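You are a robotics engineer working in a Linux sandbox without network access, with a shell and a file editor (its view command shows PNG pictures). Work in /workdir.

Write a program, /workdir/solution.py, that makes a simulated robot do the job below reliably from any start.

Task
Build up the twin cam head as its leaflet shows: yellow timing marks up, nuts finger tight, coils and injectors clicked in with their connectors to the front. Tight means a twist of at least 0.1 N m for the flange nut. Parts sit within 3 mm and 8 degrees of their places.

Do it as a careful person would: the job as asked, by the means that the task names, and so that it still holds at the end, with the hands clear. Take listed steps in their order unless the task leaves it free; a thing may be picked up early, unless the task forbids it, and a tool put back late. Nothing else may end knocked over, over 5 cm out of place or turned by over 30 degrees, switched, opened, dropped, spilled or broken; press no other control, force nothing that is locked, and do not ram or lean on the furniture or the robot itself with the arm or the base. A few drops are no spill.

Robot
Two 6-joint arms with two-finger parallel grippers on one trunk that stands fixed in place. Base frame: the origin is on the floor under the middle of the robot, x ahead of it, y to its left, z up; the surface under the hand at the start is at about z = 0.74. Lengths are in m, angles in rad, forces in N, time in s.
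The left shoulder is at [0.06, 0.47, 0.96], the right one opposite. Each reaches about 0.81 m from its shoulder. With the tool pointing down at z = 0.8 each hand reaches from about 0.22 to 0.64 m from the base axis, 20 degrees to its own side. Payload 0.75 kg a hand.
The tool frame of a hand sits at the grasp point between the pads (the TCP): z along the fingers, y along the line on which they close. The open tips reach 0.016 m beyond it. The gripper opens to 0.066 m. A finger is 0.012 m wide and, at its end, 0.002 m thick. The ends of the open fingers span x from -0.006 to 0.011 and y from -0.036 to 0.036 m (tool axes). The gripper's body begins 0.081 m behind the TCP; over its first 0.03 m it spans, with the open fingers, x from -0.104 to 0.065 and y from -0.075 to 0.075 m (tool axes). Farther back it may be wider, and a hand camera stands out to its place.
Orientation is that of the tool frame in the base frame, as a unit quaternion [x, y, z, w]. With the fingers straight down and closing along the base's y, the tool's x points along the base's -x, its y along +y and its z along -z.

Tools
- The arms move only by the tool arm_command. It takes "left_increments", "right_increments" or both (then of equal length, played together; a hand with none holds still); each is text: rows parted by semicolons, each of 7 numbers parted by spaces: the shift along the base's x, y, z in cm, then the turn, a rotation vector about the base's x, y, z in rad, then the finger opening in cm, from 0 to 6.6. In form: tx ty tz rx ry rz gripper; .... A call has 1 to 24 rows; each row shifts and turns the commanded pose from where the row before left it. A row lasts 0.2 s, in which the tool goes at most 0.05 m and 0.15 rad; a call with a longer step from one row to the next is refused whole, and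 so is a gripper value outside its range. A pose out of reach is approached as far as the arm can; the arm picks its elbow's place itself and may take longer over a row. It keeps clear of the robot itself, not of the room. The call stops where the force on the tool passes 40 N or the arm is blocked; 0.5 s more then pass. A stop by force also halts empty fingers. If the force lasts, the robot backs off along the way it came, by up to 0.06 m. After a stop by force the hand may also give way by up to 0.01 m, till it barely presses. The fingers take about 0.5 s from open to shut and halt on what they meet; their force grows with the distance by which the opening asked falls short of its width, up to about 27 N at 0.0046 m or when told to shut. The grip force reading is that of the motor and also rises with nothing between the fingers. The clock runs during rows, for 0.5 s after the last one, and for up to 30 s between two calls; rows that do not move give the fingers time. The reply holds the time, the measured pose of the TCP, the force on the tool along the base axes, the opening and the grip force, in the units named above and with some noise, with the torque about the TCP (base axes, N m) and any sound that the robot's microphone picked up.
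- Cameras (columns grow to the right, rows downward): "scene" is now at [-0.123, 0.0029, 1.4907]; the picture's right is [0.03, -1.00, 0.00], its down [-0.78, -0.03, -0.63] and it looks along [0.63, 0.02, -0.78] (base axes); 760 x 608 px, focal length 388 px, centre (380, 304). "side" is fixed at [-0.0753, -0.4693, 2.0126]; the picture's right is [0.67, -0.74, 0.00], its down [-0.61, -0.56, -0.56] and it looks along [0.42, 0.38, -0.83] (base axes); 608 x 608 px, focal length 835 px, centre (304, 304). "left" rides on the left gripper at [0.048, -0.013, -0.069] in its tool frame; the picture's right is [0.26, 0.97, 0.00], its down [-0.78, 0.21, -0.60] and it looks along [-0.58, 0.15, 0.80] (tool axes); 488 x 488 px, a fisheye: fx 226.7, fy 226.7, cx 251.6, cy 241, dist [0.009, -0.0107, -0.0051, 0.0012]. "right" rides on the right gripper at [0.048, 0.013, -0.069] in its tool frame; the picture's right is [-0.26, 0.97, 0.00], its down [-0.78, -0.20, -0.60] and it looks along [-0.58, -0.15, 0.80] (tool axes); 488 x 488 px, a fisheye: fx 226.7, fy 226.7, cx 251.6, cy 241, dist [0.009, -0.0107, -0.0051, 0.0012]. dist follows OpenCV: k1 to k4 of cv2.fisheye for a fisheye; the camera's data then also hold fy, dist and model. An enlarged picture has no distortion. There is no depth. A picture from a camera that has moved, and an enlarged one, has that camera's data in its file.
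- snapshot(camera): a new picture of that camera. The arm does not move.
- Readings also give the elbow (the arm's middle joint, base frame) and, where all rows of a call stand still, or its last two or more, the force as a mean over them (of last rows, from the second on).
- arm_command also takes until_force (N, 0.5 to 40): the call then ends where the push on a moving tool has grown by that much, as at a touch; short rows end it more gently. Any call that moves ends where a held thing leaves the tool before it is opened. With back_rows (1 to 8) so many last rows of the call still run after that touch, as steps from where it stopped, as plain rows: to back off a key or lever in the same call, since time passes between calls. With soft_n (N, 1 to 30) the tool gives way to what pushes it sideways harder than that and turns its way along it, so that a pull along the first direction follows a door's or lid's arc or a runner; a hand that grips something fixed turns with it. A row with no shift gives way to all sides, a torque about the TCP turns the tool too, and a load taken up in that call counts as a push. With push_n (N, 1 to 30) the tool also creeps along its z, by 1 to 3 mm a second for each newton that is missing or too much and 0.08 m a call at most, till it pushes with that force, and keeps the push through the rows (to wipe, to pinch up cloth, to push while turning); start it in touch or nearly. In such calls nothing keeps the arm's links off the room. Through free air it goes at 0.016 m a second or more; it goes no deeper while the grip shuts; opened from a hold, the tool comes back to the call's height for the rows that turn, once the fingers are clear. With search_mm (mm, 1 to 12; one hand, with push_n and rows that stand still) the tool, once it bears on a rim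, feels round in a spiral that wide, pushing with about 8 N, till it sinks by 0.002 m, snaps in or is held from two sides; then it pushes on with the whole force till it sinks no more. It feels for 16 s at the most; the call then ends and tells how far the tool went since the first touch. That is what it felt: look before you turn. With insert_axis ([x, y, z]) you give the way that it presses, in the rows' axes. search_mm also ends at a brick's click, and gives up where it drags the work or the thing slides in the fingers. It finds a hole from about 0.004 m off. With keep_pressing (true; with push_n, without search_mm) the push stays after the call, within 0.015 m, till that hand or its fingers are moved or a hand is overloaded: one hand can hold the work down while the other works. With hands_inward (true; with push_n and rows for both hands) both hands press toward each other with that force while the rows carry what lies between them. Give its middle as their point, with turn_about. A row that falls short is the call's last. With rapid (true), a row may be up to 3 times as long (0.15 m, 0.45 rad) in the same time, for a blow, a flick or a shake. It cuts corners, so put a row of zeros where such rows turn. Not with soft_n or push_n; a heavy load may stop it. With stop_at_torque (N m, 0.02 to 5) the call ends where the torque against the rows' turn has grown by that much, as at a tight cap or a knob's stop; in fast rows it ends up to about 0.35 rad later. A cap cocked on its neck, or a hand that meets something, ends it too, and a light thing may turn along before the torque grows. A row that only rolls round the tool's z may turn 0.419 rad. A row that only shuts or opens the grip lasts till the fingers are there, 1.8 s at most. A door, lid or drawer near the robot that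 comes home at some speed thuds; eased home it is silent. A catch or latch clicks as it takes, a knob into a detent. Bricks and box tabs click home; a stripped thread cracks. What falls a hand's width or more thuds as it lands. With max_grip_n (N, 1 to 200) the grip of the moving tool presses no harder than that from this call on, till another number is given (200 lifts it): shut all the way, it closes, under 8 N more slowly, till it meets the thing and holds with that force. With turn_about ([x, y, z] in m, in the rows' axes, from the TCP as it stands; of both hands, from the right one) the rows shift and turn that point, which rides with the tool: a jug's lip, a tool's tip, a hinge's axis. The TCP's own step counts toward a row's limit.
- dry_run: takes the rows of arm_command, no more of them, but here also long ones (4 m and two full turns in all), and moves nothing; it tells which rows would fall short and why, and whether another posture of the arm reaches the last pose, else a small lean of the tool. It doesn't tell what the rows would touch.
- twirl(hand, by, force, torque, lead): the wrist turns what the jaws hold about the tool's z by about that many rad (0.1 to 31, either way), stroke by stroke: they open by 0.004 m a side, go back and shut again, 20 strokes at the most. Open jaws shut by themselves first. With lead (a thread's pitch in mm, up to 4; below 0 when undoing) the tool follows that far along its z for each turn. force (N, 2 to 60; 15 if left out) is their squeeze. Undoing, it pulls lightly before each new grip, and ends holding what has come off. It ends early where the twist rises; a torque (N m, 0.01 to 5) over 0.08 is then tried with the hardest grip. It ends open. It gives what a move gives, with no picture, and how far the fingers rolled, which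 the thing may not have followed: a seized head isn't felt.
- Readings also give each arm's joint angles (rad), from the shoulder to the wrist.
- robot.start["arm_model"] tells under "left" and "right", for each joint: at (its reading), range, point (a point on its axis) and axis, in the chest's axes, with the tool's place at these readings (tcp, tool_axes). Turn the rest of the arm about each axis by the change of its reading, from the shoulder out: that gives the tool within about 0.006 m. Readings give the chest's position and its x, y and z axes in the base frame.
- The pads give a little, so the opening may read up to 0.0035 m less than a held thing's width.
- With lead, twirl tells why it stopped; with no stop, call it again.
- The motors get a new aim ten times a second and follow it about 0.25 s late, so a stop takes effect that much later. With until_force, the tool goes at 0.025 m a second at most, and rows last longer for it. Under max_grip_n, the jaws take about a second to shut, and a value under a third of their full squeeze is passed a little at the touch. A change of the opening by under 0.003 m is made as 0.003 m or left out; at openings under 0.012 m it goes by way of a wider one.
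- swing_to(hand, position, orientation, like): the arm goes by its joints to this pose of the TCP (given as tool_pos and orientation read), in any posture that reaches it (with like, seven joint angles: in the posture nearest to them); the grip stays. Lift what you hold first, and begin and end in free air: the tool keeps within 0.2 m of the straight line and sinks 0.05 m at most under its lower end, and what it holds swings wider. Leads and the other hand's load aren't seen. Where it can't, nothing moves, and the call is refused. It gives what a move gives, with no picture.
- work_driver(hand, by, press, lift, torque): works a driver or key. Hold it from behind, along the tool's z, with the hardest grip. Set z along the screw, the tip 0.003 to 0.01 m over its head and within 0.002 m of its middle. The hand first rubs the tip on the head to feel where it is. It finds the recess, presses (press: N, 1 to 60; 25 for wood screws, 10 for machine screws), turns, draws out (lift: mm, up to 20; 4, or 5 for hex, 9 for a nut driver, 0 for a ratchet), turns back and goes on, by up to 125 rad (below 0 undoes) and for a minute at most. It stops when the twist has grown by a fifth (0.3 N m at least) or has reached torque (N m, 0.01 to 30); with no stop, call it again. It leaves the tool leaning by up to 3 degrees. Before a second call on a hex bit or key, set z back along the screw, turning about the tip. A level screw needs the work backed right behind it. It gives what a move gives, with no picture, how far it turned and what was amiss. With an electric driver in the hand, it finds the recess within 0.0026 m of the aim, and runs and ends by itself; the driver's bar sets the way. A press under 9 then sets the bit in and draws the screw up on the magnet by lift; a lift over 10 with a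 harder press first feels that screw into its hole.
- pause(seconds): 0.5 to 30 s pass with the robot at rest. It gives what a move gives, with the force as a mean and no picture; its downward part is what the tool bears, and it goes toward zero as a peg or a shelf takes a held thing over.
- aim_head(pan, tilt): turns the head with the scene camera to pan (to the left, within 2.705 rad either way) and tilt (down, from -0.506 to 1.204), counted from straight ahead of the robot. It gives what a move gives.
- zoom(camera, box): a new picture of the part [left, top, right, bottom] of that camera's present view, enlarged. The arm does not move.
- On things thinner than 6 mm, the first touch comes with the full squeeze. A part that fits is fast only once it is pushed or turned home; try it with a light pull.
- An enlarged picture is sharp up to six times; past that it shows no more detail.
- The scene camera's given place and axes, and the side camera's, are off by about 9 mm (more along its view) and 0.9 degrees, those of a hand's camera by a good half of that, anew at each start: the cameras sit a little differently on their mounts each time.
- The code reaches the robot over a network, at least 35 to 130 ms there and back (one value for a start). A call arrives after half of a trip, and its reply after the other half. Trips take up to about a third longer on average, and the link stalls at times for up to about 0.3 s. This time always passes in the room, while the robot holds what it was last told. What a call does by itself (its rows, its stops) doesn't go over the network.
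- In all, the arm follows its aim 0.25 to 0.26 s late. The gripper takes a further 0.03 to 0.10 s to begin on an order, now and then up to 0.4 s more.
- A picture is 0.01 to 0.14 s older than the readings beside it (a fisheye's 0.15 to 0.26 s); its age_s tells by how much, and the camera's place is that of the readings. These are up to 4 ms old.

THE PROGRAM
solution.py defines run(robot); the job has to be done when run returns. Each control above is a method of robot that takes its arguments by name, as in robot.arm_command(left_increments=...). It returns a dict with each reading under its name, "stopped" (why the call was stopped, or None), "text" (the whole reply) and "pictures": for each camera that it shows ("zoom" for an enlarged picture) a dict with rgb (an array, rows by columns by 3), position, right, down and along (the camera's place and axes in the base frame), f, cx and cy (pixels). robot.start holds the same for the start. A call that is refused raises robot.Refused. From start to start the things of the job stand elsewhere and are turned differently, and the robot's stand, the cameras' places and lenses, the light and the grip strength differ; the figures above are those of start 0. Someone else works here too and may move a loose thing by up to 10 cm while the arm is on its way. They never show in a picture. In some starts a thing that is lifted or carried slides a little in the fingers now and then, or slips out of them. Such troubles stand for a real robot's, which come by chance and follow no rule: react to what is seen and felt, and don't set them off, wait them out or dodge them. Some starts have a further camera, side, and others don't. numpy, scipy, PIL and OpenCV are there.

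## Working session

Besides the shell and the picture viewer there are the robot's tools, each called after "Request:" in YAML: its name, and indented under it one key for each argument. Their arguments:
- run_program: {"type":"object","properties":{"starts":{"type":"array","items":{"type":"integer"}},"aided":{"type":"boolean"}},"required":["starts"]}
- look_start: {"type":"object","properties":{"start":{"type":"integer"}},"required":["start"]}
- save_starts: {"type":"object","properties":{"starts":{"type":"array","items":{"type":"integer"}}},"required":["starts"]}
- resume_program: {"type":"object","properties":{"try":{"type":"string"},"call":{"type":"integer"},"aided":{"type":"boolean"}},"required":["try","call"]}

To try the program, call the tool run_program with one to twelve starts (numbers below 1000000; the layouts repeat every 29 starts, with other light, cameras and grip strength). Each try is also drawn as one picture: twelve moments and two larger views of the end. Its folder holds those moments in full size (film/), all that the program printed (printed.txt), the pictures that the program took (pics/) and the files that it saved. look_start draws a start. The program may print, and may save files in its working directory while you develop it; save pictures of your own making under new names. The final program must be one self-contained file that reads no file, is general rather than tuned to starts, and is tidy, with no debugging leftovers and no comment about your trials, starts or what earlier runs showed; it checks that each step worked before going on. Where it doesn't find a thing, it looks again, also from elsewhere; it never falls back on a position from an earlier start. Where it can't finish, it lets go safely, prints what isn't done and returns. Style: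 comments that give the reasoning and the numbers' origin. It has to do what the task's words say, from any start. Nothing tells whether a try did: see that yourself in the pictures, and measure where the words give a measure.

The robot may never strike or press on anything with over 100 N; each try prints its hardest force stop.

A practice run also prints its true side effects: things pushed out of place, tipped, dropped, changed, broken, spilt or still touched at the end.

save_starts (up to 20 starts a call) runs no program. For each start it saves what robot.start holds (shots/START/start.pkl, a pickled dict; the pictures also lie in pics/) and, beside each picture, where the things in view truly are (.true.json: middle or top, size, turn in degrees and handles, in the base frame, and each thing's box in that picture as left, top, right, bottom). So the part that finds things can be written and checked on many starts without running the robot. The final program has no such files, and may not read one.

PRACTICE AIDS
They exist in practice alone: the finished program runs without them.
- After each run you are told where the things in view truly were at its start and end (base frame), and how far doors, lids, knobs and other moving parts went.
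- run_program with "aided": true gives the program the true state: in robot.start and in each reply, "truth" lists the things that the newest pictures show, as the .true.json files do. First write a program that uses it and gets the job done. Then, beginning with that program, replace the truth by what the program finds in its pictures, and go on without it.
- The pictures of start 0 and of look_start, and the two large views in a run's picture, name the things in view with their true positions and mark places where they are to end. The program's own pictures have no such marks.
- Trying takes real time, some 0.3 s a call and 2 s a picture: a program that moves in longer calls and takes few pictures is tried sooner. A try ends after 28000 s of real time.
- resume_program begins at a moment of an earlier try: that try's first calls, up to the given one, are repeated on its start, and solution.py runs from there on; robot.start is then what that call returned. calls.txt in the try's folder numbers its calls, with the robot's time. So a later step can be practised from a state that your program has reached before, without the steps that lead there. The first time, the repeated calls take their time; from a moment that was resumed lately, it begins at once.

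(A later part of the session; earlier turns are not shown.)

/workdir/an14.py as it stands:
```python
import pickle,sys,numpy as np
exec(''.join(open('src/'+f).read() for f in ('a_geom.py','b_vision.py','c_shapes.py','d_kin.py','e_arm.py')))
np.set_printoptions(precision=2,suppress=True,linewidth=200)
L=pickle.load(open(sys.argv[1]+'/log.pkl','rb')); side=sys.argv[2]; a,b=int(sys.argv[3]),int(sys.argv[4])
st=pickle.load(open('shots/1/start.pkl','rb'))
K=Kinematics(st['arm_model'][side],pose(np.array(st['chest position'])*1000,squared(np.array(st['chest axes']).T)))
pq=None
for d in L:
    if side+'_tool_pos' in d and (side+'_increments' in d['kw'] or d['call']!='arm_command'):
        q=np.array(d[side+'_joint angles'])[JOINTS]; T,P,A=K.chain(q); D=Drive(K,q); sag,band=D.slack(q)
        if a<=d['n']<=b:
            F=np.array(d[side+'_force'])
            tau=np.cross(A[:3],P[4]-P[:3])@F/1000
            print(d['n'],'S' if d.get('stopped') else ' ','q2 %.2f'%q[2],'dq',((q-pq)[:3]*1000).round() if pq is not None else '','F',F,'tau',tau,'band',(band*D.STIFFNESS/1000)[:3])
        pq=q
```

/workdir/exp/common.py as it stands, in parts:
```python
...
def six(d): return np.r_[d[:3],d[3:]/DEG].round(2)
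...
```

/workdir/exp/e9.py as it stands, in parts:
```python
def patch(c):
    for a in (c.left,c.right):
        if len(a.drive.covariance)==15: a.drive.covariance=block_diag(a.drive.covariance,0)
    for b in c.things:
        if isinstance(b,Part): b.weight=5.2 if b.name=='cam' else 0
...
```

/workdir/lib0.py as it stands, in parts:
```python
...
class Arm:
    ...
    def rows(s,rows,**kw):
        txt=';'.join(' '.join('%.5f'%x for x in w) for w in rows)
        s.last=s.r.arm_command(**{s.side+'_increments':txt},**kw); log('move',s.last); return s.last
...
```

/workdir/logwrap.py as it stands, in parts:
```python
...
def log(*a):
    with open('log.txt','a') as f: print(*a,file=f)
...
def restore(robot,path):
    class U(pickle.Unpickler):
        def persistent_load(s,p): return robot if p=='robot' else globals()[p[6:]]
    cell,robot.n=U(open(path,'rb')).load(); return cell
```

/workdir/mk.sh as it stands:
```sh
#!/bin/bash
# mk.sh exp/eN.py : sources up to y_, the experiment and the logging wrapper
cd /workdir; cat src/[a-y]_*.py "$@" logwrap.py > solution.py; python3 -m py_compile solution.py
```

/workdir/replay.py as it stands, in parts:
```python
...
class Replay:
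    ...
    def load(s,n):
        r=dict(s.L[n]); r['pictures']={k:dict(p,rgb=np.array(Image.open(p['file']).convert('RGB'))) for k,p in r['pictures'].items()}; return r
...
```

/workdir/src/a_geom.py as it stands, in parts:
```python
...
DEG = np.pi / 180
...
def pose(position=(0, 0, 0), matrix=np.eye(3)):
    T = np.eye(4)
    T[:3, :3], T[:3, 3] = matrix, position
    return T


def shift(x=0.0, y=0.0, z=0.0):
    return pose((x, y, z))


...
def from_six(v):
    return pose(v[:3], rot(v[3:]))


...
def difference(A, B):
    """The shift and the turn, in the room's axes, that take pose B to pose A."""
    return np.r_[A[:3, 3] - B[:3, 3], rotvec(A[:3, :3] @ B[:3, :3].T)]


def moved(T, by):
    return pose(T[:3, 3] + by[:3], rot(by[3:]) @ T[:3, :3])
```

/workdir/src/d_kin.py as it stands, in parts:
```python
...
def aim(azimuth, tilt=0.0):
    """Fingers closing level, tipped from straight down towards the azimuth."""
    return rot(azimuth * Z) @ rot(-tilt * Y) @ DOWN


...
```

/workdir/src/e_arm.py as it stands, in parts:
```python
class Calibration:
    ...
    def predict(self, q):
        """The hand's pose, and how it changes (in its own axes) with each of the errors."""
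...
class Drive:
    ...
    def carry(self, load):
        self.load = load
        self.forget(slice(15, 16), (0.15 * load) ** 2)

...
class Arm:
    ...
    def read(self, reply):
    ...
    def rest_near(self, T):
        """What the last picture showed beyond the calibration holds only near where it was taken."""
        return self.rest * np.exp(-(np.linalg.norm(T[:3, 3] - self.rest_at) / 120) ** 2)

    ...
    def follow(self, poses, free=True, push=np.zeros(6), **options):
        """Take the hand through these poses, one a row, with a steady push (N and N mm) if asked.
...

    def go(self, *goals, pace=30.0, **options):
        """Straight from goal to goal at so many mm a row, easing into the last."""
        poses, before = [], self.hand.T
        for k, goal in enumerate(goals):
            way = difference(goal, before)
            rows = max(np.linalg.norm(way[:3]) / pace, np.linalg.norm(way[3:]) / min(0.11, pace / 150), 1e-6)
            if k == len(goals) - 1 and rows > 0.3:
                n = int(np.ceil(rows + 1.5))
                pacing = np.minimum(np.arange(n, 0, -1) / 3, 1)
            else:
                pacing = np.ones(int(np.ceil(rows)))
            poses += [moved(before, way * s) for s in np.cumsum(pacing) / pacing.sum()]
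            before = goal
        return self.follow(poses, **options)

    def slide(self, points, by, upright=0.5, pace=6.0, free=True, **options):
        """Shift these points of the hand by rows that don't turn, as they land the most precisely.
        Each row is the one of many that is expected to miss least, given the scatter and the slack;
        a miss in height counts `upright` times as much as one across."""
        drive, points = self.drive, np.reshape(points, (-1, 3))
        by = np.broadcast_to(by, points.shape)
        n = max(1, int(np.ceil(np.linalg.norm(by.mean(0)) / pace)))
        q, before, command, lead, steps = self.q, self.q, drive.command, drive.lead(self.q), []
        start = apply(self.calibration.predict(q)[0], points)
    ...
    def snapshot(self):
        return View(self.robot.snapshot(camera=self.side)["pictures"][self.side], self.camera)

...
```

Request:
resume_program:
  try: "015_start1"
  call: 231
  aided: true

```text
start 1: the program ran to its end; ended at 368 s after 14 calls; force stops 1, the hardest at 44 N; side effects: twin inlet is still touched; picture: runs/018_start1/film.png
truly, at the start (base frame, m): bucket tappet middle [0.525, 0.325, 0.755], turned -90.0 degrees; bucket tappet middle [0.525, 0.377, 0.755], turned -90.0 degrees; bucket tappet middle [0.525, 0.429, 0.755], turned -90.0 degrees; bucket tappet middle [0.525, 0.481, 0.755], turned -90.0 degrees; bucket tappet middle [0.581, 0.325, 0.755], turned -90.0 degrees; bucket tappet middle [0.581, 0.377, 0.755], turned -90.0 degrees; bucket tappet middle [0.581, 0.429, 0.755], turned -90.0 degrees; bucket tappet middle [0.581, 0.481, 0.755], turned -90.0 degrees; blue banded camshaft middle [0.619, -0.18, 0.773], turned -90.0 degrees; red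 banded camshaft middle [0.683, -0.18, 0.773], turned -90.0 degrees; bearing bridge middle [0.557, -0.137, 0.749], turned 0.0 degrees; bearing bridge middle [0.431, -0.155, 0.749], turned -35.0 degrees; flange nut middle [0.543, -0.244, 0.746], turned -82.0 degrees; flange nut middle [0.621, -0.342, 0.746], turned -93.0 degrees; flange nut middle [0.541, -0.296, 0.746], turned -99.0 degrees; flange nut middle [0.37, -0.285, 0.746], turned -67.0 degrees
truly, at the end (base frame, m): bucket tappet middle [0.55, 0.063, 0.823], turned -90.0 degrees; bucket tappet middle [0.55, 0.099, 0.823], turned 180.0 degrees; bucket tappet middle [0.55, 0.151, 0.823], turned -120.0 degrees; bucket tappet middle [0.55, 0.187, 0.823], turned -165.0 degrees; bucket tappet middle [0.64, 0.063, 0.823], turned -75.0 degrees; bucket tappet middle [0.64, 0.099, 0.823], turned 180.0 degrees; bucket tappet middle [0.64, 0.151, 0.823], turned -150.0 degrees; bucket tappet middle [0.64, 0.187, 0.823], turned -104.0 degrees; blue banded camshaft middle [0.6, -0.185, 0.826], turned -89.0 degrees; red banded camshaft middle [0.683, -0.18, 0.773], turned -90.0 degrees; bearing bridge middle [0.557, -0.137, 0.749], turned 0.0 degrees; bearing bridge middle [0.431, -0.155, 0.749], turned -35.0 degrees; flange nut middle [0.543, -0.244, 0.746], turned -82.0 degrees; flange nut middle [0.541, -0.296, 0.746], turned -99.0 degrees; flange nut middle [0.37, -0.285, 0.746], turned -67.0 degrees; ignition coil middle [0.649, 0.325, 0.796], turned -90.0 degrees
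Traceback (most recent call last):
  File "solution.py", line 1417, in run
    try: experiment(Logged(robot))
         ~~~~~~~~~~^^^^^^^^^^^^^^^
  File "solution.py", line 1386, in experiment
    c.set_down(R,stage,34); log('load',R.drive.load); film(c,'staged',stage[:3,3],300)
    ~~~~~~~~~~^^^^^^^^^^^^
  File "solution.py", line 1261, in set_down
    travel(arm, shift(z=12) @ T @ inv(part.T), self.others())
    ~~~~~~^^^^^^^^^^^^^^^^^^^^^^^^^^^^^^^^^^^^^^^^^^^^^^^^^^^
  File "solution.py", line 1133, in travel
    return arm.go(*stops, goal, **options)
           ~~~~~~^^^^^^^^^^^^^^^^^^^^^^^^^
  File "solution.py", line 918, in go
    return self.follow(poses, **options)
           ~~~~~~~~~~~^^^^^^^^^^^^^^^^^^
  File "solution.py", line 899, in follow
    raise Trouble(f"the {self.side} arm was stopped on its way")
<run_path>.Trouble: the right arm was stopped on its way
```

```bash
cd /workdir && cat runs/018_start1/log.txt | cut -c1-200; ls runs/018_start1
```

```text
 grasp cam right merit 0.86 tool [ 0.59  0.   -0.81] [ 4.11  2.   -5.66]
 grasp cam left merit 0.87 tool [ 0.59  0.   -0.81] [ 4.11  2.   -5.66]
  look cam marks 0.74 part 0.71 [-0.12  0.11  0.14  0.17  0.06 -0.25]
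  at [ 0.    0.76  0.85  0.17 -0.05 -0.54]
  grip 20.5 [-0.3   0.79  0.62  0.04  0.09 -0.57]
  lifted [ 0.88 -2.19 24.25 -1.3  -0.53  0.17] [  5.7   3.7 -11.9] None
  look cam marks 0.69 part 0.78 [ 0.11  0.16  0.16  0.01  1.11 -0.1 ]
calls.txt
film
film.png
log.pkl
log.txt
pics
printed.txt
solution.py
v001_cam.png
v002_cam.png
```

```bash
cd /workdir && python3 an14.py runs/018_start1 right 238 260; python3 -c "
import pickle,numpy as np
np.set_printoptions(precision=3,suppress=True,linewidth=200)
L=pickle.load(open('runs/018_start1/log.pkl','rb'))
d=L[-1]; print(d['stopped']); print(np.array([[float(x) for x in r.split()] for r in d['kw']['right_increments'].split(';')])[:6]); print(d['right_tool_pos'], L[-3]['right_tool_pos'] if 'right_tool_pos' in L[-3] else L[-4]['right_tool_pos'])
"
```

```text
238   q2 1.24 dq [-3.  4.  0.] F [1.6 1.3 2.2] tau [ 0.11 -1.2  -0.89] band [0.2  3.96 1.87]
239   q2 1.22 dq [  3.   2. -24.] F [-7.6 -5.7  1.1] tau [-0.29 -0.43  1.19] band [0.2  3.98 1.88]
240   q2 1.21 dq [ 0.  7. -7.] F [-6.7 -4.6  2.1] tau [-0.07 -0.97  0.72] band [0.2  3.99 1.88]
241   q2 1.21 dq [ 0.  1. -2.] F [-10.3  -6.5   2.3] tau [ 0.15 -1.    1.3 ] band [0.2  3.99 1.88]
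242   q2 1.21 dq [  0. -45.   7.] F [  5.7   3.7 -11.9] tau [-0.04  6.33  2.14] band [0.2  3.97 1.89]
243   q2 1.21 dq [  0. -45.  -3.] F [  0.5   0.2 -12.8] tau [-0.06  6.79  3.37] band [0.2  3.96 1.91]
245 S q2 1.24 dq [ 41. -37.  34.] F [-8.5 -7.  -3.7] tau [-0.36  1.51  2.45] band [0.2  3.88 1.9 ]
stopped in row 5 (right hand): the force on the tool passed its limit at 44 N (the readings are from after the stop); the commanded pose is now the measured one
[[-0.126 -0.151  2.534 -0.009 -0.007  0.004  0.   ]
 [-0.141 -0.119  2.668 -0.     0.    -0.001  0.   ]
 [-3.008  1.779 -0.95   0.005  0.013  0.005  0.   ]
 [-2.471  1.572 -0.094  0.01   0.001 -0.001  0.   ]
 [-2.51   1.458 -0.108  0.005  0.003 -0.005  0.   ]
 [-2.465  1.583 -0.049  0.01  -0.    -0.001  0.   ]]
[0.5948, -0.1786, 0.8335] [0.6211, -0.1851, 0.83]
```

```bash
cd /workdir && sed -n 1,5p exp/e9.py > exp/patch.py && cat > exp/e10.py <<'E'
def experiment(robot):
    c=restore(robot,'/workdir/runs/017_start1/ck_gripped.pkl'); patch(c); W=c.W; L,R=c.left,c.right; head=c.head
    arm=R; T0=arm.hand.T; arm.drive.carry(5.2)
    arm.go(shift(z=130)@T0,pace=8,free=False); T1=shift(z=130)@T0
    for pace in (10,20,30,40):
        for d in ((-100,0,0),(0,0,0),(0,-80,0),(0,0,0),(0,0,80),(0,0,0)):
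            ok=arm.go(shift(*d)@T1,pace=pace,free=False)
            log(pace,d,ok,six(difference(arm.hand.T,shift(*d)@T1)),arm.force,arm.width,(arm.reply['stopped'] or '')[:90])
E
./mk.sh exp/common.py exp/patch.py exp/e10.py
```

```text
(no output)
```

Request:
resume_program:
  try: "017_start1"
  call: 239

```text
start 1: the program ran to its end; ended at 421 s after 25 calls; force stops 0; side effects: twin inlet is still touched; picture: runs/019_start1/film.png
truly, at the start (base frame, m): bucket tappet middle [0.525, 0.325, 0.755], turned -90.0 degrees; bucket tappet middle [0.525, 0.377, 0.755], turned -90.0 degrees; bucket tappet middle [0.525, 0.429, 0.755], turned -90.0 degrees; bucket tappet middle [0.525, 0.481, 0.755], turned -90.0 degrees; bucket tappet middle [0.581, 0.325, 0.755], turned -90.0 degrees; bucket tappet middle [0.581, 0.377, 0.755], turned -90.0 degrees; bucket tappet middle [0.581, 0.429, 0.755], turned -90.0 degrees; bucket tappet middle [0.581, 0.481, 0.755], turned -90.0 degrees; blue banded camshaft middle [0.619, -0.18, 0.773], turned -90.0 degrees; red banded camshaft middle [0.683, -0.18, 0.773], turned -90.0 degrees; bearing bridge middle [0.557, -0.137, 0.749], turned 0.0 degrees; bearing bridge middle [0.431, -0.155, 0.749], turned -35.0 degrees; flange nut middle [0.543, -0.244, 0.746], turned -82.0 degrees; flange nut middle [0.621, -0.342, 0.746], turned -93.0 degrees; flange nut middle [0.541, -0.296, 0.746], turned -99.0 degrees; flange nut middle [0.37, -0.285, 0.746], turned -67.0 degrees
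truly, at the end (base frame, m): bucket tappet middle [0.55, 0.063, 0.823], turned -90.0 degrees; bucket tappet middle [0.55, 0.099, 0.823], turned 180.0 degrees; bucket tappet middle [0.55, 0.151, 0.823], turned -120.0 degrees; bucket tappet middle [0.55, 0.187, 0.823], turned -165.0 degrees; bucket tappet middle [0.64, 0.063, 0.823], turned -75.0 degrees; bucket tappet middle [0.64, 0.099, 0.823], turned 180.0 degrees; bucket tappet middle [0.64, 0.151, 0.823], turned -150.0 degrees; bucket tappet middle [0.64, 0.187, 0.823], turned -104.0 degrees; blue banded camshaft middle [0.62, -0.181, 0.899], turned -92.0 degrees; red banded camshaft middle [0.683, -0.18, 0.773], turned -90.0 degrees; bearing bridge middle [0.557, -0.137, 0.749], turned 0.0 degrees; bearing bridge middle [0.431, -0.155, 0.749], turned -35.0 degrees; flange nut middle [0.543, -0.244, 0.746], turned -82.0 degrees; flange nut middle [0.541, -0.296, 0.746], turned -99.0 degrees; flange nut middle [0.37, -0.285, 0.746], turned -67.0 degrees; ignition coil middle [0.649, 0.325, 0.796], turned -90.0 degrees
```

```bash
cd /workdir && cat runs/019_start1/log.txt | cut -c1-200
```

```text
10 (-100, 0, 0) True [-0.22 -0.35 -2.56 -0.31 -0.34  0.68] [ 9.5  6.7 -9.4] 20.5 
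10 (0, 0, 0) True [ 0.21 -0.52 -4.76 -0.67  0.02  0.25] [-11.9  -5.8  -6. ] 20.5 
10 (0, -80, 0) True [ 0.52 -0.03 -1.81 -0.13 -0.3   0.22] [ 12.5   6.  -10. ] 20.5 
10 (0, 0, 0) True [-0.18 -1.22 -5.11 -0.56 -0.14  0.37] [-10.6  -8.2  -5.7] 20.5 
10 (0, 0, 80) True [ 1.27 -1.64 -0.75 -0.7  -0.47  0.35] [  2.8   1.4 -10.1] 20.5 
10 (0, 0, 0) True [-0.37 -0.19 -5.74 -0.06 -0.15  0.14] [ 0.5  0.1 -4. ] 20.5 
20 (-100, 0, 0) True [-0.07 -0.32 -2.32 -0.43 -0.36  0.75] [ 8.7  5.9 -9.4] 20.5 
20 (0, 0, 0) True [ 0.28 -2.3  -4.87 -0.66 -0.1   0.41] [-11.1  -6.   -6.3] 20.5 
20 (0, -80, 0) True [ 0.01 -0.79 -2.2  -0.15 -0.45  0.42] [11.   5.1 -8.9] 20.5 
20 (0, 0, 0) True [-0.21 -1.   -4.55 -0.63 -0.36  0.71] [-10.8  -7.9  -6.2] 20.5 
20 (0, 0, 80) True [ 0.86 -1.1  -1.95 -0.72 -0.42  0.53] [  1.3  -0.1 -12. ] 20.5 
20 (0, 0, 0) True [-0.46 -1.63 -6.07 -0.56 -0.45  0.38] [ 1.7 -0.1 -1.6] 20.5 
30 (-100, 0, 0) True [-0.77  0.14 -3.04 -0.37 -0.47  0.71] [ 9.2  5.9 -8.9] 20.5 
30 (0, 0, 0) True [-0.47 -1.55 -5.81 -0.6  -0.13  0.52] [-11.5  -5.8  -5.9] 20.2 
30 (0, -80, 0) True [ 0.11 -0.77 -2.39 -0.09 -0.48  0.33] [12.3  4.4 -8.2] 20.2 
30 (0, 0, 0) True [-0.94 -0.77 -5.39 -0.45 -0.26  0.46] [-10.2  -7.6  -5.1] 20.2 
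30 (0, 0, 80) True [ 0.75 -0.71 -1.48 -0.68 -0.3   0.4 ] [  1.2   1.  -11.9] 20.2 
30 (0, 0, 0) True [-0.45 -0.46 -5.92 -0.6  -0.34  0.67] [ 2.4  0.3 -1.8] 20.2 
40 (-100, 0, 0) True [-1.17 -0.22 -2.11 -0.16 -0.42  0.52] [  8.3   7.1 -10. ] 20.2 
40 (0, 0, 0) True [ 0.23 -1.5  -5.22 -0.68 -0.07  0.48] [-11.4  -5.9  -6.1] 20.2 
40 (0, -80, 0) True [-0.16 -0.67 -1.53  0.02 -0.56  0.05] [11.9  5.7 -9.8] 20.2 
40 (0, 0, 0) True [ 0.44 -1.13 -5.67 -0.6  -0.18  0.35] [-10.7  -7.5  -5.7] 20.2 
40 (0, 0, 80) True [ 0.62 -1.62 -0.33 -0.53 -0.69  0.22] [  1.6   0.1 -12.7] 20.2 
40 (0, 0, 0) True [-0.28 -0.48 -5.01 -0.52 -0.43  0.74] [ 1.9  0.4 -1.8] 20.2 
```

```bash
cd /workdir && cat > exp/e10.py <<'E'
def experiment(robot):
    L=pickle.load(open('/workdir/runs/018_start1/log.pkl','rb')); rows=L[-1]['kw']['right_increments'].split(';')
    log(len(rows))
    for r in rows[:7]:
        d=robot.arm_command(right_increments=r); log(r,d['stopped'],d['right_tool_pos'],d['right_force'],d['right_elbow'])
    robot.snapshot(camera='scene'); robot.snapshot(camera='side'); robot.snapshot(camera='right')
E
./mk.sh exp/common.py exp/patch.py exp/e10.py
```

```text
(no output)
```

Request:
resume_program:
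  try: "018_start1"
  call: 244

```text
start 1: the program ran to its end; ended at 372 s after 10 calls; force stops 0; side effects: twin inlet is still touched; picture: runs/020_start1/film.png
truly, at the start (base frame, m): bucket tappet middle [0.525, 0.325, 0.755], turned -90.0 degrees; bucket tappet middle [0.525, 0.377, 0.755], turned -90.0 degrees; bucket tappet middle [0.525, 0.429, 0.755], turned -90.0 degrees; bucket tappet middle [0.525, 0.481, 0.755], turned -90.0 degrees; bucket tappet middle [0.581, 0.325, 0.755], turned -90.0 degrees; bucket tappet middle [0.581, 0.377, 0.755], turned -90.0 degrees; bucket tappet middle [0.581, 0.429, 0.755], turned -90.0 degrees; bucket tappet middle [0.581, 0.481, 0.755], turned -90.0 degrees; blue banded camshaft middle [0.619, -0.18, 0.773], turned -90.0 degrees; red banded camshaft middle [0.683, -0.18, 0.773], turned -90.0 degrees; bearing bridge middle [0.557, -0.137, 0.749], turned 0.0 degrees; bearing bridge middle [0.431, -0.155, 0.749], turned -35.0 degrees; flange nut middle [0.543, -0.244, 0.746], turned -82.0 degrees; flange nut middle [0.621, -0.342, 0.746], turned -93.0 degrees; flange nut middle [0.541, -0.296, 0.746], turned -99.0 degrees; flange nut middle [0.37, -0.285, 0.746], turned -67.0 degrees
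truly, at the end (base frame, m): bucket tappet middle [0.55, 0.063, 0.823], turned -90.0 degrees; bucket tappet middle [0.55, 0.099, 0.823], turned 180.0 degrees; bucket tappet middle [0.55, 0.151, 0.823], turned -120.0 degrees; bucket tappet middle [0.55, 0.187, 0.823], turned -165.0 degrees; bucket tappet middle [0.64, 0.063, 0.823], turned -75.0 degrees; bucket tappet middle [0.64, 0.099, 0.823], turned 180.0 degrees; bucket tappet middle [0.64, 0.151, 0.823], turned -150.0 degrees; bucket tappet middle [0.64, 0.187, 0.823], turned -104.0 degrees; blue banded camshaft middle [0.506, -0.113, 0.877], turned -91.0 degrees; red banded camshaft middle [0.683, -0.18, 0.773], turned -90.0 degrees; bearing bridge middle [0.557, -0.137, 0.749], turned 0.0 degrees; bearing bridge middle [0.431, -0.155, 0.749], turned -35.0 degrees; flange nut middle [0.543, -0.244, 0.746], turned -82.0 degrees; flange nut middle [0.621, -0.342, 0.746], turned -93.0 degrees; flange nut middle [0.541, -0.296, 0.746], turned -99.0 degrees; flange nut middle [0.37, -0.285, 0.746], turned -67.0 degrees
```

```bash
cd /workdir && cat runs/020_start1/log.txt | cut -c1-250; ls runs/020_start1/pics | tail -8
```

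```text
21
-0.12635 -0.15052 2.53432 -0.00947 -0.00723 0.00409 0.00000 None [0.6221, -0.1866, 0.8561] [-0.1, -0.5, -11.3] [0.2699, -0.3301, 1.1331]
-0.14079 -0.11855 2.66835 -0.00014 0.00013 -0.00128 0.00000 None [0.6228, -0.1861, 0.882] [0.6, 0.1, -10.4] [0.2652, -0.3339, 1.1409]
-3.00775 1.77916 -0.94961 0.00511 0.01337 0.00491 0.00000 None [0.5953, -0.1671, 0.8791] [12.4, 10.0, -10.1] [0.251, -0.3272, 1.1512]
-2.47052 1.57229 -0.09439 0.00973 0.00093 -0.00084 0.00000 None [0.5717, -0.1517, 0.8818] [10.7, 10.1, -9.5] [0.238, -0.322, 1.16]
-2.51028 1.45808 -0.10765 0.00544 0.00324 -0.00477 0.00000 None [0.5474, -0.1368, 0.8819] [10.3, 10.4, -9.4] [0.2259, -0.317, 1.166]
-2.46464 1.58284 -0.04856 0.01037 -0.00015 -0.00077 0.00000 None [0.5221, -0.1209, 0.8826] [8.7, 10.3, -8.9] [0.213, -0.3112, 1.172]
-2.46905 1.58344 -0.03496 0.01073 -0.00020 -0.00078 0.00000 None [0.5052, -0.1148, 0.8841] [9.0, 7.2, -9.6] [0.204, -0.3081, 1.176]
283_right.json
283_right.png
291_scene.json
291_scene.png
292_side.json
292_side.png
293_right.json
293_right.png
```

```bash
cd /workdir && cat > exp/e10.py <<'E'
def experiment(robot):
    L=pickle.load(open('/workdir/runs/018_start1/log.pkl','rb')); rows=np.array([[float(x) for x in r.split()] for r in L[-1]['kw']['right_increments'].split(';')])
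    def send(rs):
        d=robot.arm_command(right_increments=';'.join(' '.join('%.5f'%v for v in r) for r in rs)); log(len(rs),d['stopped'],d['right_tool_pos'],d['right_force'],d['right_gripper_width']); return d['stopped']
    for k in range(4):
        if send(rows[:6]): break
        if send(np.repeat(-rows[:6][::-1]/2,2,0)): break
E
./mk.sh exp/common.py exp/patch.py exp/e10.py
```

```text
(no output)
```

Request:
resume_program:
  try: "018_start1"
  call: 244

```text
start 1: the program ran to its end; ended at 368 s after 1 calls; force stops 1, the hardest at 44 N; side effects: twin inlet is still touched; picture: runs/021_start1/film.png
truly, at the start (base frame, m): bucket tappet middle [0.525, 0.325, 0.755], turned -90.0 degrees; bucket tappet middle [0.525, 0.377, 0.755], turned -90.0 degrees; bucket tappet middle [0.525, 0.429, 0.755], turned -90.0 degrees; bucket tappet middle [0.525, 0.481, 0.755], turned -90.0 degrees; bucket tappet middle [0.581, 0.325, 0.755], turned -90.0 degrees; bucket tappet middle [0.581, 0.377, 0.755], turned -90.0 degrees; bucket tappet middle [0.581, 0.429, 0.755], turned -90.0 degrees; bucket tappet middle [0.581, 0.481, 0.755], turned -90.0 degrees; blue banded camshaft middle [0.619, -0.18, 0.773], turned -90.0 degrees; red banded camshaft middle [0.683, -0.18, 0.773], turned -90.0 degrees; bearing bridge middle [0.557, -0.137, 0.749], turned 0.0 degrees; bearing bridge middle [0.431, -0.155, 0.749], turned -35.0 degrees; flange nut middle [0.543, -0.244, 0.746], turned -82.0 degrees; flange nut middle [0.621, -0.342, 0.746], turned -93.0 degrees; flange nut middle [0.541, -0.296, 0.746], turned -99.0 degrees; flange nut middle [0.37, -0.285, 0.746], turned -67.0 degrees
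truly, at the end (base frame, m): bucket tappet middle [0.55, 0.063, 0.823], turned -90.0 degrees; bucket tappet middle [0.55, 0.099, 0.823], turned 180.0 degrees; bucket tappet middle [0.55, 0.151, 0.823], turned -120.0 degrees; bucket tappet middle [0.55, 0.187, 0.823], turned -165.0 degrees; bucket tappet middle [0.64, 0.063, 0.823], turned -75.0 degrees; bucket tappet middle [0.64, 0.099, 0.823], turned 180.0 degrees; bucket tappet middle [0.64, 0.151, 0.823], turned -150.0 degrees; bucket tappet middle [0.64, 0.187, 0.823], turned -104.0 degrees; blue banded camshaft middle [0.6, -0.186, 0.827], turned -89.0 degrees; red banded camshaft middle [0.683, -0.18, 0.773], turned -90.0 degrees; bearing bridge middle [0.557, -0.137, 0.749], turned 0.0 degrees; bearing bridge middle [0.431, -0.155, 0.749], turned -35.0 degrees; flange nut middle [0.543, -0.244, 0.746], turned -82.0 degrees; flange nut middle [0.621, -0.342, 0.746], turned -93.0 degrees; flange nut middle [0.541, -0.296, 0.746], turned -99.0 degrees; flange nut middle [0.37, -0.285, 0.746], turned -67.0 degrees
```

```bash
cd /workdir && cat runs/021_start1/log.txt | cut -c1-250
```

```text
6 stopped in row 5 (right hand): the force on the tool passed its limit at 44 N (the readings are from after the stop); the commanded pose is now the measured one [0.5948, -0.1789, 0.8345] [-8.9, -7.5, -4.2] 0.0205
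```

```bash
cd /workdir && python3 - <<'E'
p='src/e_arm.py'; s=open(p).read()
a=s.index("    def go(self, *goals"); b=s.index("    def slide(")
s=s[:a]+'''    def go(self, *goals, pace=30.0, **options):
        """Straight from goal to goal at so many mm a row, easing in and out.  Under a load a jerk
        shows as a force, and the stop that follows would let the arm sag, so it goes slower then."""
        poses, before, pace = [], self.hand.T, min(pace, 13 if self.drive.load else pace)
        for goal in goals:
            way = difference(goal, before)
            rows = max(np.linalg.norm(way[:3]) / pace, np.linalg.norm(way[3:]) / min(0.11, pace / 150))
            n = int(np.ceil(rows + 1.5)) if rows > 0.3 else 1
            pacing = np.minimum(np.minimum(np.arange(n, 0, -1) / 3, np.arange(1, n + 1) / 2), 1)
            poses += [moved(before, way * s) for s in np.cumsum(pacing) / pacing.sum()]
            before = goal
        return self.follow(poses, **options)

'''+s[b:]
open(p,'w').write(s)
E
sed -i 's/5\.2/6.2/' exp/patch.py; sed -i 1,5d exp/e9.py; ./mk.sh exp/common.py exp/patch.py exp/e9.py
```

```text
(no output)
```

Request:
resume_program:
  try: "015_start1"
  call: 231
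  aided: true

```text
start 1: the program ran to its end; ended at 462 s after 65 calls; force stops 2, the hardest at 40 N; side effects: twin exhaust is still touched; picture: runs/022_start1/film.png
truly, at the start (base frame, m): bucket tappet middle [0.525, 0.325, 0.755], turned -90.0 degrees; bucket tappet middle [0.525, 0.377, 0.755], turned -90.0 degrees; bucket tappet middle [0.525, 0.429, 0.755], turned -90.0 degrees; bucket tappet middle [0.525, 0.481, 0.755], turned -90.0 degrees; bucket tappet middle [0.581, 0.325, 0.755], turned -90.0 degrees; bucket tappet middle [0.581, 0.377, 0.755], turned -90.0 degrees; bucket tappet middle [0.581, 0.429, 0.755], turned -90.0 degrees; bucket tappet middle [0.581, 0.481, 0.755], turned -90.0 degrees; blue banded camshaft middle [0.619, -0.18, 0.773], turned -90.0 degrees; red banded camshaft middle [0.683, -0.18, 0.773], turned -90.0 degrees; bearing bridge middle [0.557, -0.137, 0.749], turned 0.0 degrees; bearing bridge middle [0.431, -0.155, 0.749], turned -35.0 degrees; flange nut middle [0.543, -0.244, 0.746], turned -82.0 degrees; flange nut middle [0.621, -0.342, 0.746], turned -93.0 degrees; flange nut middle [0.541, -0.296, 0.746], turned -99.0 degrees; flange nut middle [0.37, -0.285, 0.746], turned -67.0 degrees
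truly, at the end (base frame, m): bucket tappet middle [0.55, 0.063, 0.823], turned -90.0 degrees; bucket tappet middle [0.55, 0.099, 0.823], turned 180.0 degrees; bucket tappet middle [0.55, 0.151, 0.823], turned -120.0 degrees; bucket tappet middle [0.55, 0.187, 0.823], turned -165.0 degrees; bucket tappet middle [0.64, 0.063, 0.823], turned -75.0 degrees; bucket tappet middle [0.64, 0.099, 0.823], turned 180.0 degrees; bucket tappet middle [0.64, 0.151, 0.823], turned -150.0 degrees; bucket tappet middle [0.64, 0.187, 0.823], turned -104.0 degrees; blue banded camshaft middle [0.55, 0.13, 0.85], turned -90.0 degrees; red banded camshaft middle [0.669, -0.191, 0.787], turned -91.0 degrees; bearing bridge middle [0.557, -0.137, 0.749], turned 0.0 degrees; bearing bridge middle [0.431, -0.155, 0.749], turned -35.0 degrees; flange nut middle [0.543, -0.244, 0.746], turned -82.0 degrees; flange nut middle [0.621, -0.342, 0.746], turned -93.0 degrees; flange nut middle [0.541, -0.296, 0.746], turned -99.0 degrees; flange nut middle [0.37, -0.285, 0.746], turned -67.0 degrees
== checkpoint stagedc0 call 258 t 397.7
Traceback (most recent call last):
  File "solution.py", line 1415, in run
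    try: experiment(Logged(robot))
         ~~~~~~~~~~^^^^^^^^^^^^^^^
  File "solution.py", line 1384, in experiment
    c.set_down(R,stage,34); log('load',R.drive.load); film(c,'staged',stage[:3,3],300)
    ~~~~~~~~~~^^^^^^^^^^^^
  File "solution.py", line 1259, in set_down
    travel(arm, shift(z=12) @ T @ inv(part.T), self.others())
    ~~~~~~^^^^^^^^^^^^^^^^^^^^^^^^^^^^^^^^^^^^^^^^^^^^^^^^^^^
  File "solution.py", line 1131, in travel
    return arm.go(*stops, goal, **options)
           ~~~~~~^^^^^^^^^^^^^^^^^^^^^^^^^
  File "solution.py", line 916, in go
    return self.follow(poses, **options)
           ~~~~~~~~~~~^^^^^^^^^^^^^^^^^^
  File "solution.py", line 899, in follow
    raise Trouble(f"the {self.side} arm was stopped on its way")
<run_path>.Trouble: the right arm was stopped on its way
```

```bash
cd /workdir && cat runs/022_start1/log.txt | cut -c1-200; ls runs/022_start1
```

```text
 grasp cam right merit 0.86 tool [ 0.59  0.   -0.81] [ 4.11  2.   -5.66]
 grasp cam left merit 0.87 tool [ 0.59  0.   -0.81] [ 4.11  2.   -5.66]
  look cam marks 0.77 part 0.69 [-0.28  0.18  0.12  0.13  0.54 -0.3 ]
  at [-0.43 -0.14 -0.47  0.02  0.06 -0.68]
  grip 20.5 [-0.03  0.07 -0.15 -0.03  0.01 -0.57]
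  lifted [ 0.8  -1.14 25.78 -1.29 -0.66  0.55] [  6.6   4.2 -12.6] None
  look cam marks 0.67 part 0.76 [0.08 0.07 0.14 0.1  0.53 0.03]
   lower [ 1.6  -1.2   1.63] -2.3
   lower [ 2.2   0.09 -0.41] -0.7
   lower [ 2.65  1.44 -0.13] -0.8
load 0.0
  look cam marks 0.76 part 0.73 [ 0.12 -0.1   0.54  0.18  5.22  0.44]
 lies [2.76 1.55 0.53 0.18 5.17 0.8 ] (array([4. , 7. , 0.7]), 6, -90.0)
  look cam marks 0.75 part 0.72 [-0.16 -0.06  0.33 -0.    0.76  0.03]
 lies [2.63 1.46 0.87 0.18 5.93 0.88]
== checkpoint stagedc0 call 258
  look cam marks 0.76 part 0.77 [ 1.98  0.   -0.96 -0.04 -0.2  -0.07]
  at [-0.01 -0.51 -0.04 -0.06  0.33  0.61]
  grip 20.5 [ 0.2  -0.58 -0.02 -0.06  0.28  0.59]
  lifted [ 5.84 -0.29 27.98  0.9  -1.38 -0.69] [  1.5  -5.5 -11.9] None
  look cam marks 0.74 part 0.69 [ 0.05 -0.06  0.13 -0.13 -0.76  0.02]
  go miss [-0.18  0.99 -5.21  0.77 -0.09 -0.39]
   poised [ 0.25 -0.59  1.08  0.07 -0.62  4.43]
   down [ 0.21 -1.17 -6.18  0.47 -1.2  -2.71] -5.2
   down [-0.05 -1.52 -8.45  0.19 -1.53 -6.47] -3.6
   down [  0.7   -1.07 -12.28   0.21  -1.07 -11.05] -1.9
   down [  0.76  -0.76 -12.96  -0.09  -0.77 -11.86] 1.1
   down [ -0.21  -0.68 -15.95   0.28  -0.7  -13.13] -2.5
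  ENTER True [ 0.05 -0.69  0.07  0.79 -0.31 -0.14]
load 3.3725268479101995
  look cam marks 0.77 part 0.73 [ 0.03 -0.3  -0.47 -0.06  0.58 -0.09]
 in [ 0.03 -0.3  -0.47 -0.06  0.58 -0.09] (array([0., 5., 0.]), 0, -90.0)
 grasp cam right merit 0.81 tool [ 0.58  0.14 -0.8 ] [ 4.07  2.99 -5.61]
 grasp cam left merit 0.87 tool [ 0.59  0.   -0.81] [ 4.11  2.   -5.66]
  look cam marks 0.74 part 0.70 [ 0.43  0.18  0.25  0.12  0.62 -0.17]
  at [-0.89 -0.64 -0.52  0.25  0.1  -0.24]
  grip 20.5 [-0.35 -0.7   0.27  0.3   0.31 -0.07]
  lifted [-1.23 -4.39  0.95 -0.47  0.67 -0.03] [ 3.6  2.  -2.2] stopped in row 5 (right hand): the force on the tool passed its limit at 40 N (the readings are from after the stop); the commanded pose
  look cam marks 0.77 part 0.67 [ 1.12  0.12 -1.19  0.16 -6.73 -0.95]
calls.txt
ck_stagedc0.pkl
film
film.png
log.pkl
log.txt
pics
printed.txt
solution.py
v001_cam.png
v002_cam.png
v003_staged.png
v004_cam.png
v005_cam.png
v006_cam.png
v007_cam.png
v008_cam.png
v009_cam.png
v010_cam.png
```

```bash
cd /workdir && python3 an14.py runs/022_start1 right 284 300; python3 -c "
import pickle,numpy as np
np.set_printoptions(precision=3,suppress=True,linewidth=200)
L=pickle.load(open('runs/022_start1/log.pkl','rb'))
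for d in L:
  if d.get('stopped'): print(d['n'],d['stopped'][:90]); print(np.array([[float(x) for x in r.split()] for r in d['kw']['right_increments'].split(';')])[:8]); print(d['right_tool_pos'],d['right_joint angles'])
"
```

```text
287   q2 1.02 dq [  201.  1215. -1206.] F [-0.6 -0.6  2.2] tau [-0.14 -1.22 -0.51] band [0.2  4.16 1.94]
289   q2 0.94 dq [-10.  65. -86.] F [-13.3  -6.7   2.2] tau [ 0.13 -1.09  1.1 ] band [0.2  4.23 1.95]
290   q2 0.89 dq [  0.  36. -51.] F [-12.5  -7.4   2.4] tau [-0.43 -1.13  0.94] band [0.2  4.27 1.95]
291   q2 0.87 dq [ -7.  14. -21.] F [-13.5  -6.5   2.3] tau [ 0.23 -1.04  0.99] band [0.2  4.28 1.96]
292   q2 0.86 dq [-2.  2. -8.] F [-13.5  -6.7   2.1] tau [ 0.11 -0.94  1.02] band [0.2  4.29 1.96]
293 S q2 0.86 dq [-2. -5.  5.] F [ 3.6  2.  -2.2] tau [0.08 1.19 0.18] band [0.2  4.28 1.95]
294   q2 0.88 dq [  4. -35.  17.] F [ 16.1   9.  -10.8] tau [0.37 6.15 1.17] band [0.2  4.25 1.96]
296 S q2 0.87 dq [ -4. -12.  -7.] F [ 2.2  0.9 -0.8] tau [-0.11  0.48 -0.  ] band [0.2  4.24 1.95]
293 stopped in row 5 (right hand): the force on the tool passed its limit at 40 N (the reading
[[ 0.694  0.321  4.203  0.019 -0.058  0.011  0.   ]
 [-0.048 -0.021  0.714 -0.    -0.    -0.     0.   ]
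 [-0.048 -0.021  0.714 -0.    -0.    -0.     0.   ]
 [ 0.03   0.018  0.604  0.001 -0.003 -0.     0.   ]
 [ 0.043  0.023  0.362  0.001 -0.003 -0.     0.   ]
 [ 0.     0.     0.     0.     0.     0.     0.   ]
 [ 0.     0.     0.     0.     0.     0.     0.   ]]
[0.6789, -0.1861, 0.7787] [0.471, 1.072, 0.0, 0.864, -0.237, 0.641, -1.03]
296 stopped in row 6 (right hand): the force on the tool passed its limit at 40 N (the reading
[[-0.026 -0.009  0.698  0.001 -0.001  0.     0.   ]
 [-0.104 -0.037  1.301 -0.    -0.    -0.     0.   ]
 [-0.108 -0.03   1.301 -0.    -0.    -0.     0.   ]
 [-0.112 -0.025  1.301 -0.    -0.    -0.     0.   ]
 [-0.116 -0.021  1.301 -0.    -0.    -0.     0.   ]
 [-0.12  -0.019  1.3   -0.     0.    -0.     0.   ]
 [-0.123 -0.019  1.299 -0.     0.    -0.     0.   ]
 [-0.126 -0.02   1.297 -0.     0.    -0.     0.   ]]
[0.6648, -0.1937, 0.794] [0.471, 1.025, 0.0, 0.874, -0.206, 0.764, -1.056]
```

```bash
cd /workdir && cat > exp/e10.py <<'E'
def experiment(robot):
    c=restore(robot,'/workdir/runs/017_start1/ck_gripped.pkl'); patch(c); W=c.W; L,R=c.left,c.right; head=c.head
    T0=R.hand.T; R.drive.carry(6.2); R.go(shift(z=150)@T0,pace=8,free=False)
    def joint_move(arm,dq,n,**kw):
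        q0=arm.q.copy(); poses=[arm.calibration.predict(q0+np.array(dq)*k/n)[0]@from_six(arm.rest_near(arm.hand.T)) for k in range(1,n+1)]
        ok=arm.follow(poses,free=False,**kw)
        log(arm.side,'q2 %.2f'%q0[2],dq[1:3],n,kw,ok,arm.force,(arm.reply['stopped'] or '')[11:90]); return ok
    def to(arm,q1,q2):
        q=arm.q.copy()
        # shoulder up with the elbow opening, or both lowering
        for _ in range(3):
            d1,d2=q1-arm.q[1],q2-arm.q[2]
            if d1<-0.02 or d2<-0.02: joint_move(arm,[0,min(d1,-0.01),min(d2,-0.01),0,0,0],12)
            d1,d2=q1-arm.q[1],q2-arm.q[2]
            if d1>0.02 or d2>0.02: joint_move(arm,[0,max(d1,0.01),max(d2,0.01),0,0,0],12)
    L.go(pose((400,500,1000),aim(0,40*DEG)))
    for q2 in (0.8,0.6,0.45):
        to(L,0.7,q2)
        joint_move(L,[0,-0.05,0.1,0,0,0],12); joint_move(L,[0,0.05,-0.1,0,0,0],12)
        joint_move(L,[0,-0.05,0.1,0,0,0],2); joint_move(L,[0,0.05,-0.1,0,0,0],2)
    for q2 in (1.2,0.9,0.7):
        to(R,0.6,q2)
        joint_move(R,[0,-0.05,0.1,0,0,0],20); joint_move(R,[0,0.05,-0.1,0,0,0],20)
        joint_move(R,[0,-0.05,0.1,0,0,0],3); joint_move(R,[0,0.05,-0.1,0,0,0],3)
        joint_move(R,[0,-0.1,-0.02,0,0,0],4); joint_move(R,[0,0.1,0.02,0,0,0],4)
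E
./mk.sh exp/common.py exp/patch.py exp/e10.py
```

```text
(no output)
```

Request:
resume_program:
  try: "017_start1"
  call: 239

```text
start 1: the program ran to its end; ended at 534 s after 59 calls; force stops 5, the hardest at 40 N; side effects: twin inlet is still touched; twin exhaust is still touched; picture: runs/023_start1/film.png
truly, at the start (base frame, m): bucket tappet middle [0.525, 0.325, 0.755], turned -90.0 degrees; bucket tappet middle [0.525, 0.377, 0.755], turned -90.0 degrees; bucket tappet middle [0.525, 0.429, 0.755], turned -90.0 degrees; bucket tappet middle [0.525, 0.481, 0.755], turned -90.0 degrees; bucket tappet middle [0.581, 0.325, 0.755], turned -90.0 degrees; bucket tappet middle [0.581, 0.377, 0.755], turned -90.0 degrees; bucket tappet middle [0.581, 0.429, 0.755], turned -90.0 degrees; bucket tappet middle [0.581, 0.481, 0.755], turned -90.0 degrees; blue banded camshaft middle [0.619, -0.18, 0.773], turned -90.0 degrees; red banded camshaft middle [0.683, -0.18, 0.773], turned -90.0 degrees; bearing bridge middle [0.557, -0.137, 0.749], turned 0.0 degrees; bearing bridge middle [0.431, -0.155, 0.749], turned -35.0 degrees; flange nut middle [0.543, -0.244, 0.746], turned -82.0 degrees; flange nut middle [0.621, -0.342, 0.746], turned -93.0 degrees; flange nut middle [0.541, -0.296, 0.746], turned -99.0 degrees; flange nut middle [0.37, -0.285, 0.746], turned -67.0 degrees
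truly, at the end (base frame, m): bucket tappet middle [0.55, 0.063, 0.823], turned -90.0 degrees; bucket tappet middle [0.55, 0.099, 0.823], turned 180.0 degrees; bucket tappet middle [0.55, 0.151, 0.823], turned -120.0 degrees; bucket tappet middle [0.55, 0.187, 0.823], turned -165.0 degrees; bucket tappet middle [0.64, 0.063, 0.823], turned -75.0 degrees; bucket tappet middle [0.64, 0.099, 0.823], turned 180.0 degrees; bucket tappet middle [0.64, 0.151, 0.823], turned -150.0 degrees; bucket tappet middle [0.64, 0.187, 0.823], turned -104.0 degrees; blue banded camshaft middle [0.699, -0.147, 0.798], turned -73.0 degrees; red banded camshaft middle [0.683, -0.18, 0.773], turned -90.0 degrees; bearing bridge middle [0.557, -0.137, 0.749], turned 0.0 degrees; bearing bridge middle [0.431, -0.155, 0.749], turned -35.0 degrees; flange nut middle [0.543, -0.244, 0.746], turned -82.0 degrees; flange nut middle [0.541, -0.296, 0.746], turned -99.0 degrees; flange nut middle [0.37, -0.285, 0.746], turned -67.0 degrees; ignition coil middle [0.649, 0.325, 0.796], turned -90.0 degrees
```

```bash
cd /workdir && cat runs/023_start1/log.txt | sed 's/np.float64//g; s/([-0-9.]*\([0-9]\{8\}\))/X/g' | cut -c1-170
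```

```text
left q2 2.34 [-0.01, X] 12 {} True [-0.6 -0.1 -8.6] 
left q2 0.80 [X, 0.01] 12 {} True [-14.1  -3.3  -2.6] 
left q2 0.83 [-0.01, X] 12 {} True [ 4.9 -0.6 -1.5] 
left q2 0.81 [X, 0.01] 12 {} True [-2.1 -1.6  1. ] 
left q2 0.83 [-0.01, X] 12 {} True [ 4.7  0.6 -1.7] 
left q2 0.81 [-0.05, 0.1] 12 {} True [15.3  2.8  2.4] 
left q2 0.91 [0.05, -0.1] 12 {} True [-14.   -2.4  -3.5] 
left q2 0.81 [-0.05, 0.1] 2 {} True [14.9  2.7  2.2] 
left q2 0.92 [0.05, -0.1] 2 {} True [-13.2  -2.3  -1.9] 
left q2 0.83 [-0.01, X] 12 {} True [ 2.  -0.8 -3.1] 
left q2 0.61 [X, 0.01] 12 {} True [-13.2  -2.7  -3.8] 
left q2 0.63 [-0.01, X] 12 {} True [12.3  2.6  2.7] 
left q2 0.60 [-0.05, 0.1] 12 {} True [15.8  4.2  4.5] 
left q2 0.71 [0.05, -0.1] 12 {} True [-15.1  -2.6  -6.1] 
left q2 0.62 [-0.05, 0.1] 2 {} True [16.5  3.2  5.8] 
left q2 0.73 [0.05, -0.1] 2 {} True [-14.6  -4.1  -5.3] 
left q2 0.65 [-0.01, X] 12 {} True [-1.   0.4 -3.9] 
left q2 0.44 [X, 0.01] 12 {} True [ 1.  -0.3  2.6] 
left q2 0.48 [-0.01, X] 12 {} True [15.6  4.6  6.1] 
left q2 0.47 [X, 0.01] 12 {} True [-13.7  -3.4  -6. ] 
left q2 0.50 [-0.01, X] 12 {} True [-0.3 -0.2 -3.6] 
left q2 0.46 [X, 0.01] 12 {} True [-0.2 -0.5  1.4] 
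left q2 0.50 [-0.05, 0.1] 12 {} True [14.   2.5  3.3] 
left q2 0.61 [0.05, -0.1] 12 {} True [ 0.5 -1.8  0.9] 
left q2 0.54 [-0.05, 0.1] 2 {} True [15.2  4.3  4.2] 
left q2 0.65 [0.05, -0.1] 2 {} True [-7.7 -1.4 -1.8] 
right q2 1.33 [-0.01, X] 12 {} True [  0.5   1.  -10.7] 
right q2 1.20 [X, 0.01] 12 {} True [ 1.6  0.7 -2.7] 
right q2 1.23 [-0.01, X] 12 {} True [  1.4   0.3 -11.5] 
right q2 1.20 [-0.05, 0.1] 20 {} True [13.8  7.3 -8. ] 
right q2 1.31 [0.05, -0.1] 20 {} True [-13.   -6.8  -7.3] 
right q2 1.21 [-0.05, 0.1] 3 {} True [12.7  7.8 -8. ] 
right q2 1.32 [0.05, -0.1] 3 {} True [-11.3  -8.   -7.9] 
right q2 1.22 [-0.1, -0.02] 4 {} False [-1.3 -0.3 -4.4] row 6 (right hand): the arm was blocked; the commanded pose is now the measured
right q2 1.20 [0.1, 0.02] 4 {} True [-1.6 -0.9 -3.4] 
right q2 1.23 [X, X] 12 {} True [  1.8   1.2 -11.2] 
right q2 0.95 [-0.01, X] 12 {} True [ 4.7  2.4 -9.7] 
right q2 0.95 [X, 0.01] 12 {} True [ 0.9  0.6 -2.4] 
right q2 1.01 [-0.01, X] 12 {} True [  2.    1.  -11.8] 
right q2 0.96 [X, 0.01] 12 {} True [-1.7 -1.3 -4.8] 
right q2 1.01 [-0.05, 0.1] 20 {} True [ 29.1  17.7 -11.3] 
right q2 1.15 [0.05, -0.1] 20 {} True [-13.6  -8.   -8. ] 
right q2 1.07 [-0.05, 0.1] 3 {} True [ 24.2  14.4 -14.3] 
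right q2 1.20 [0.05, -0.1] 3 {} True [-14.8  -7.6  -6.2] 
right q2 1.10 [-0.1, -0.02] 4 {} False [ 2.3  0.7 -3.1] row 6 (right hand): the force on the tool passed its limit at 40 N (the reading
right q2 1.11 [0.1, 0.02] 4 {} True [-4.1 -2.4 -3.8] 
right q2 1.13 [X, X] 12 {} False [-2.2 -1.  -4.2] row 7 (right hand): the force on the tool passed its limit at 40 N (the reading
right q2 1.01 [X, X] 12 {} False [ 0.6  1.4 -4.1] row 6 (right hand): the force on the tool passed its limit at 40 N (the reading
right q2 0.97 [X, X] 12 {} False [-1.4 -0.6 -4.7] row 6 (right hand): the force on the tool passed its limit at 40 N (the reading
right q2 0.94 [-0.05, 0.1] 20 {} True [ 26.7  16.1 -18.1] 
right q2 1.06 [0.05, -0.1] 20 {} True [-13.7  -8.8  -3.6] 
right q2 0.95 [-0.05, 0.1] 3 {} True [ 10.6   6.8 -10.1] 
right q2 1.04 [0.05, -0.1] 3 {} True [-14.6 -10.4   1.5] 
right q2 0.92 [-0.1, -0.02] 4 {} False [ 2.2 -0.2 -3.5] row 6 (right hand): the force on the tool passed its limit at 40 N (the reading
right q2 0.90 [0.1, 0.02] 4 {} True [-15.3  -9.8  33.6] 
```

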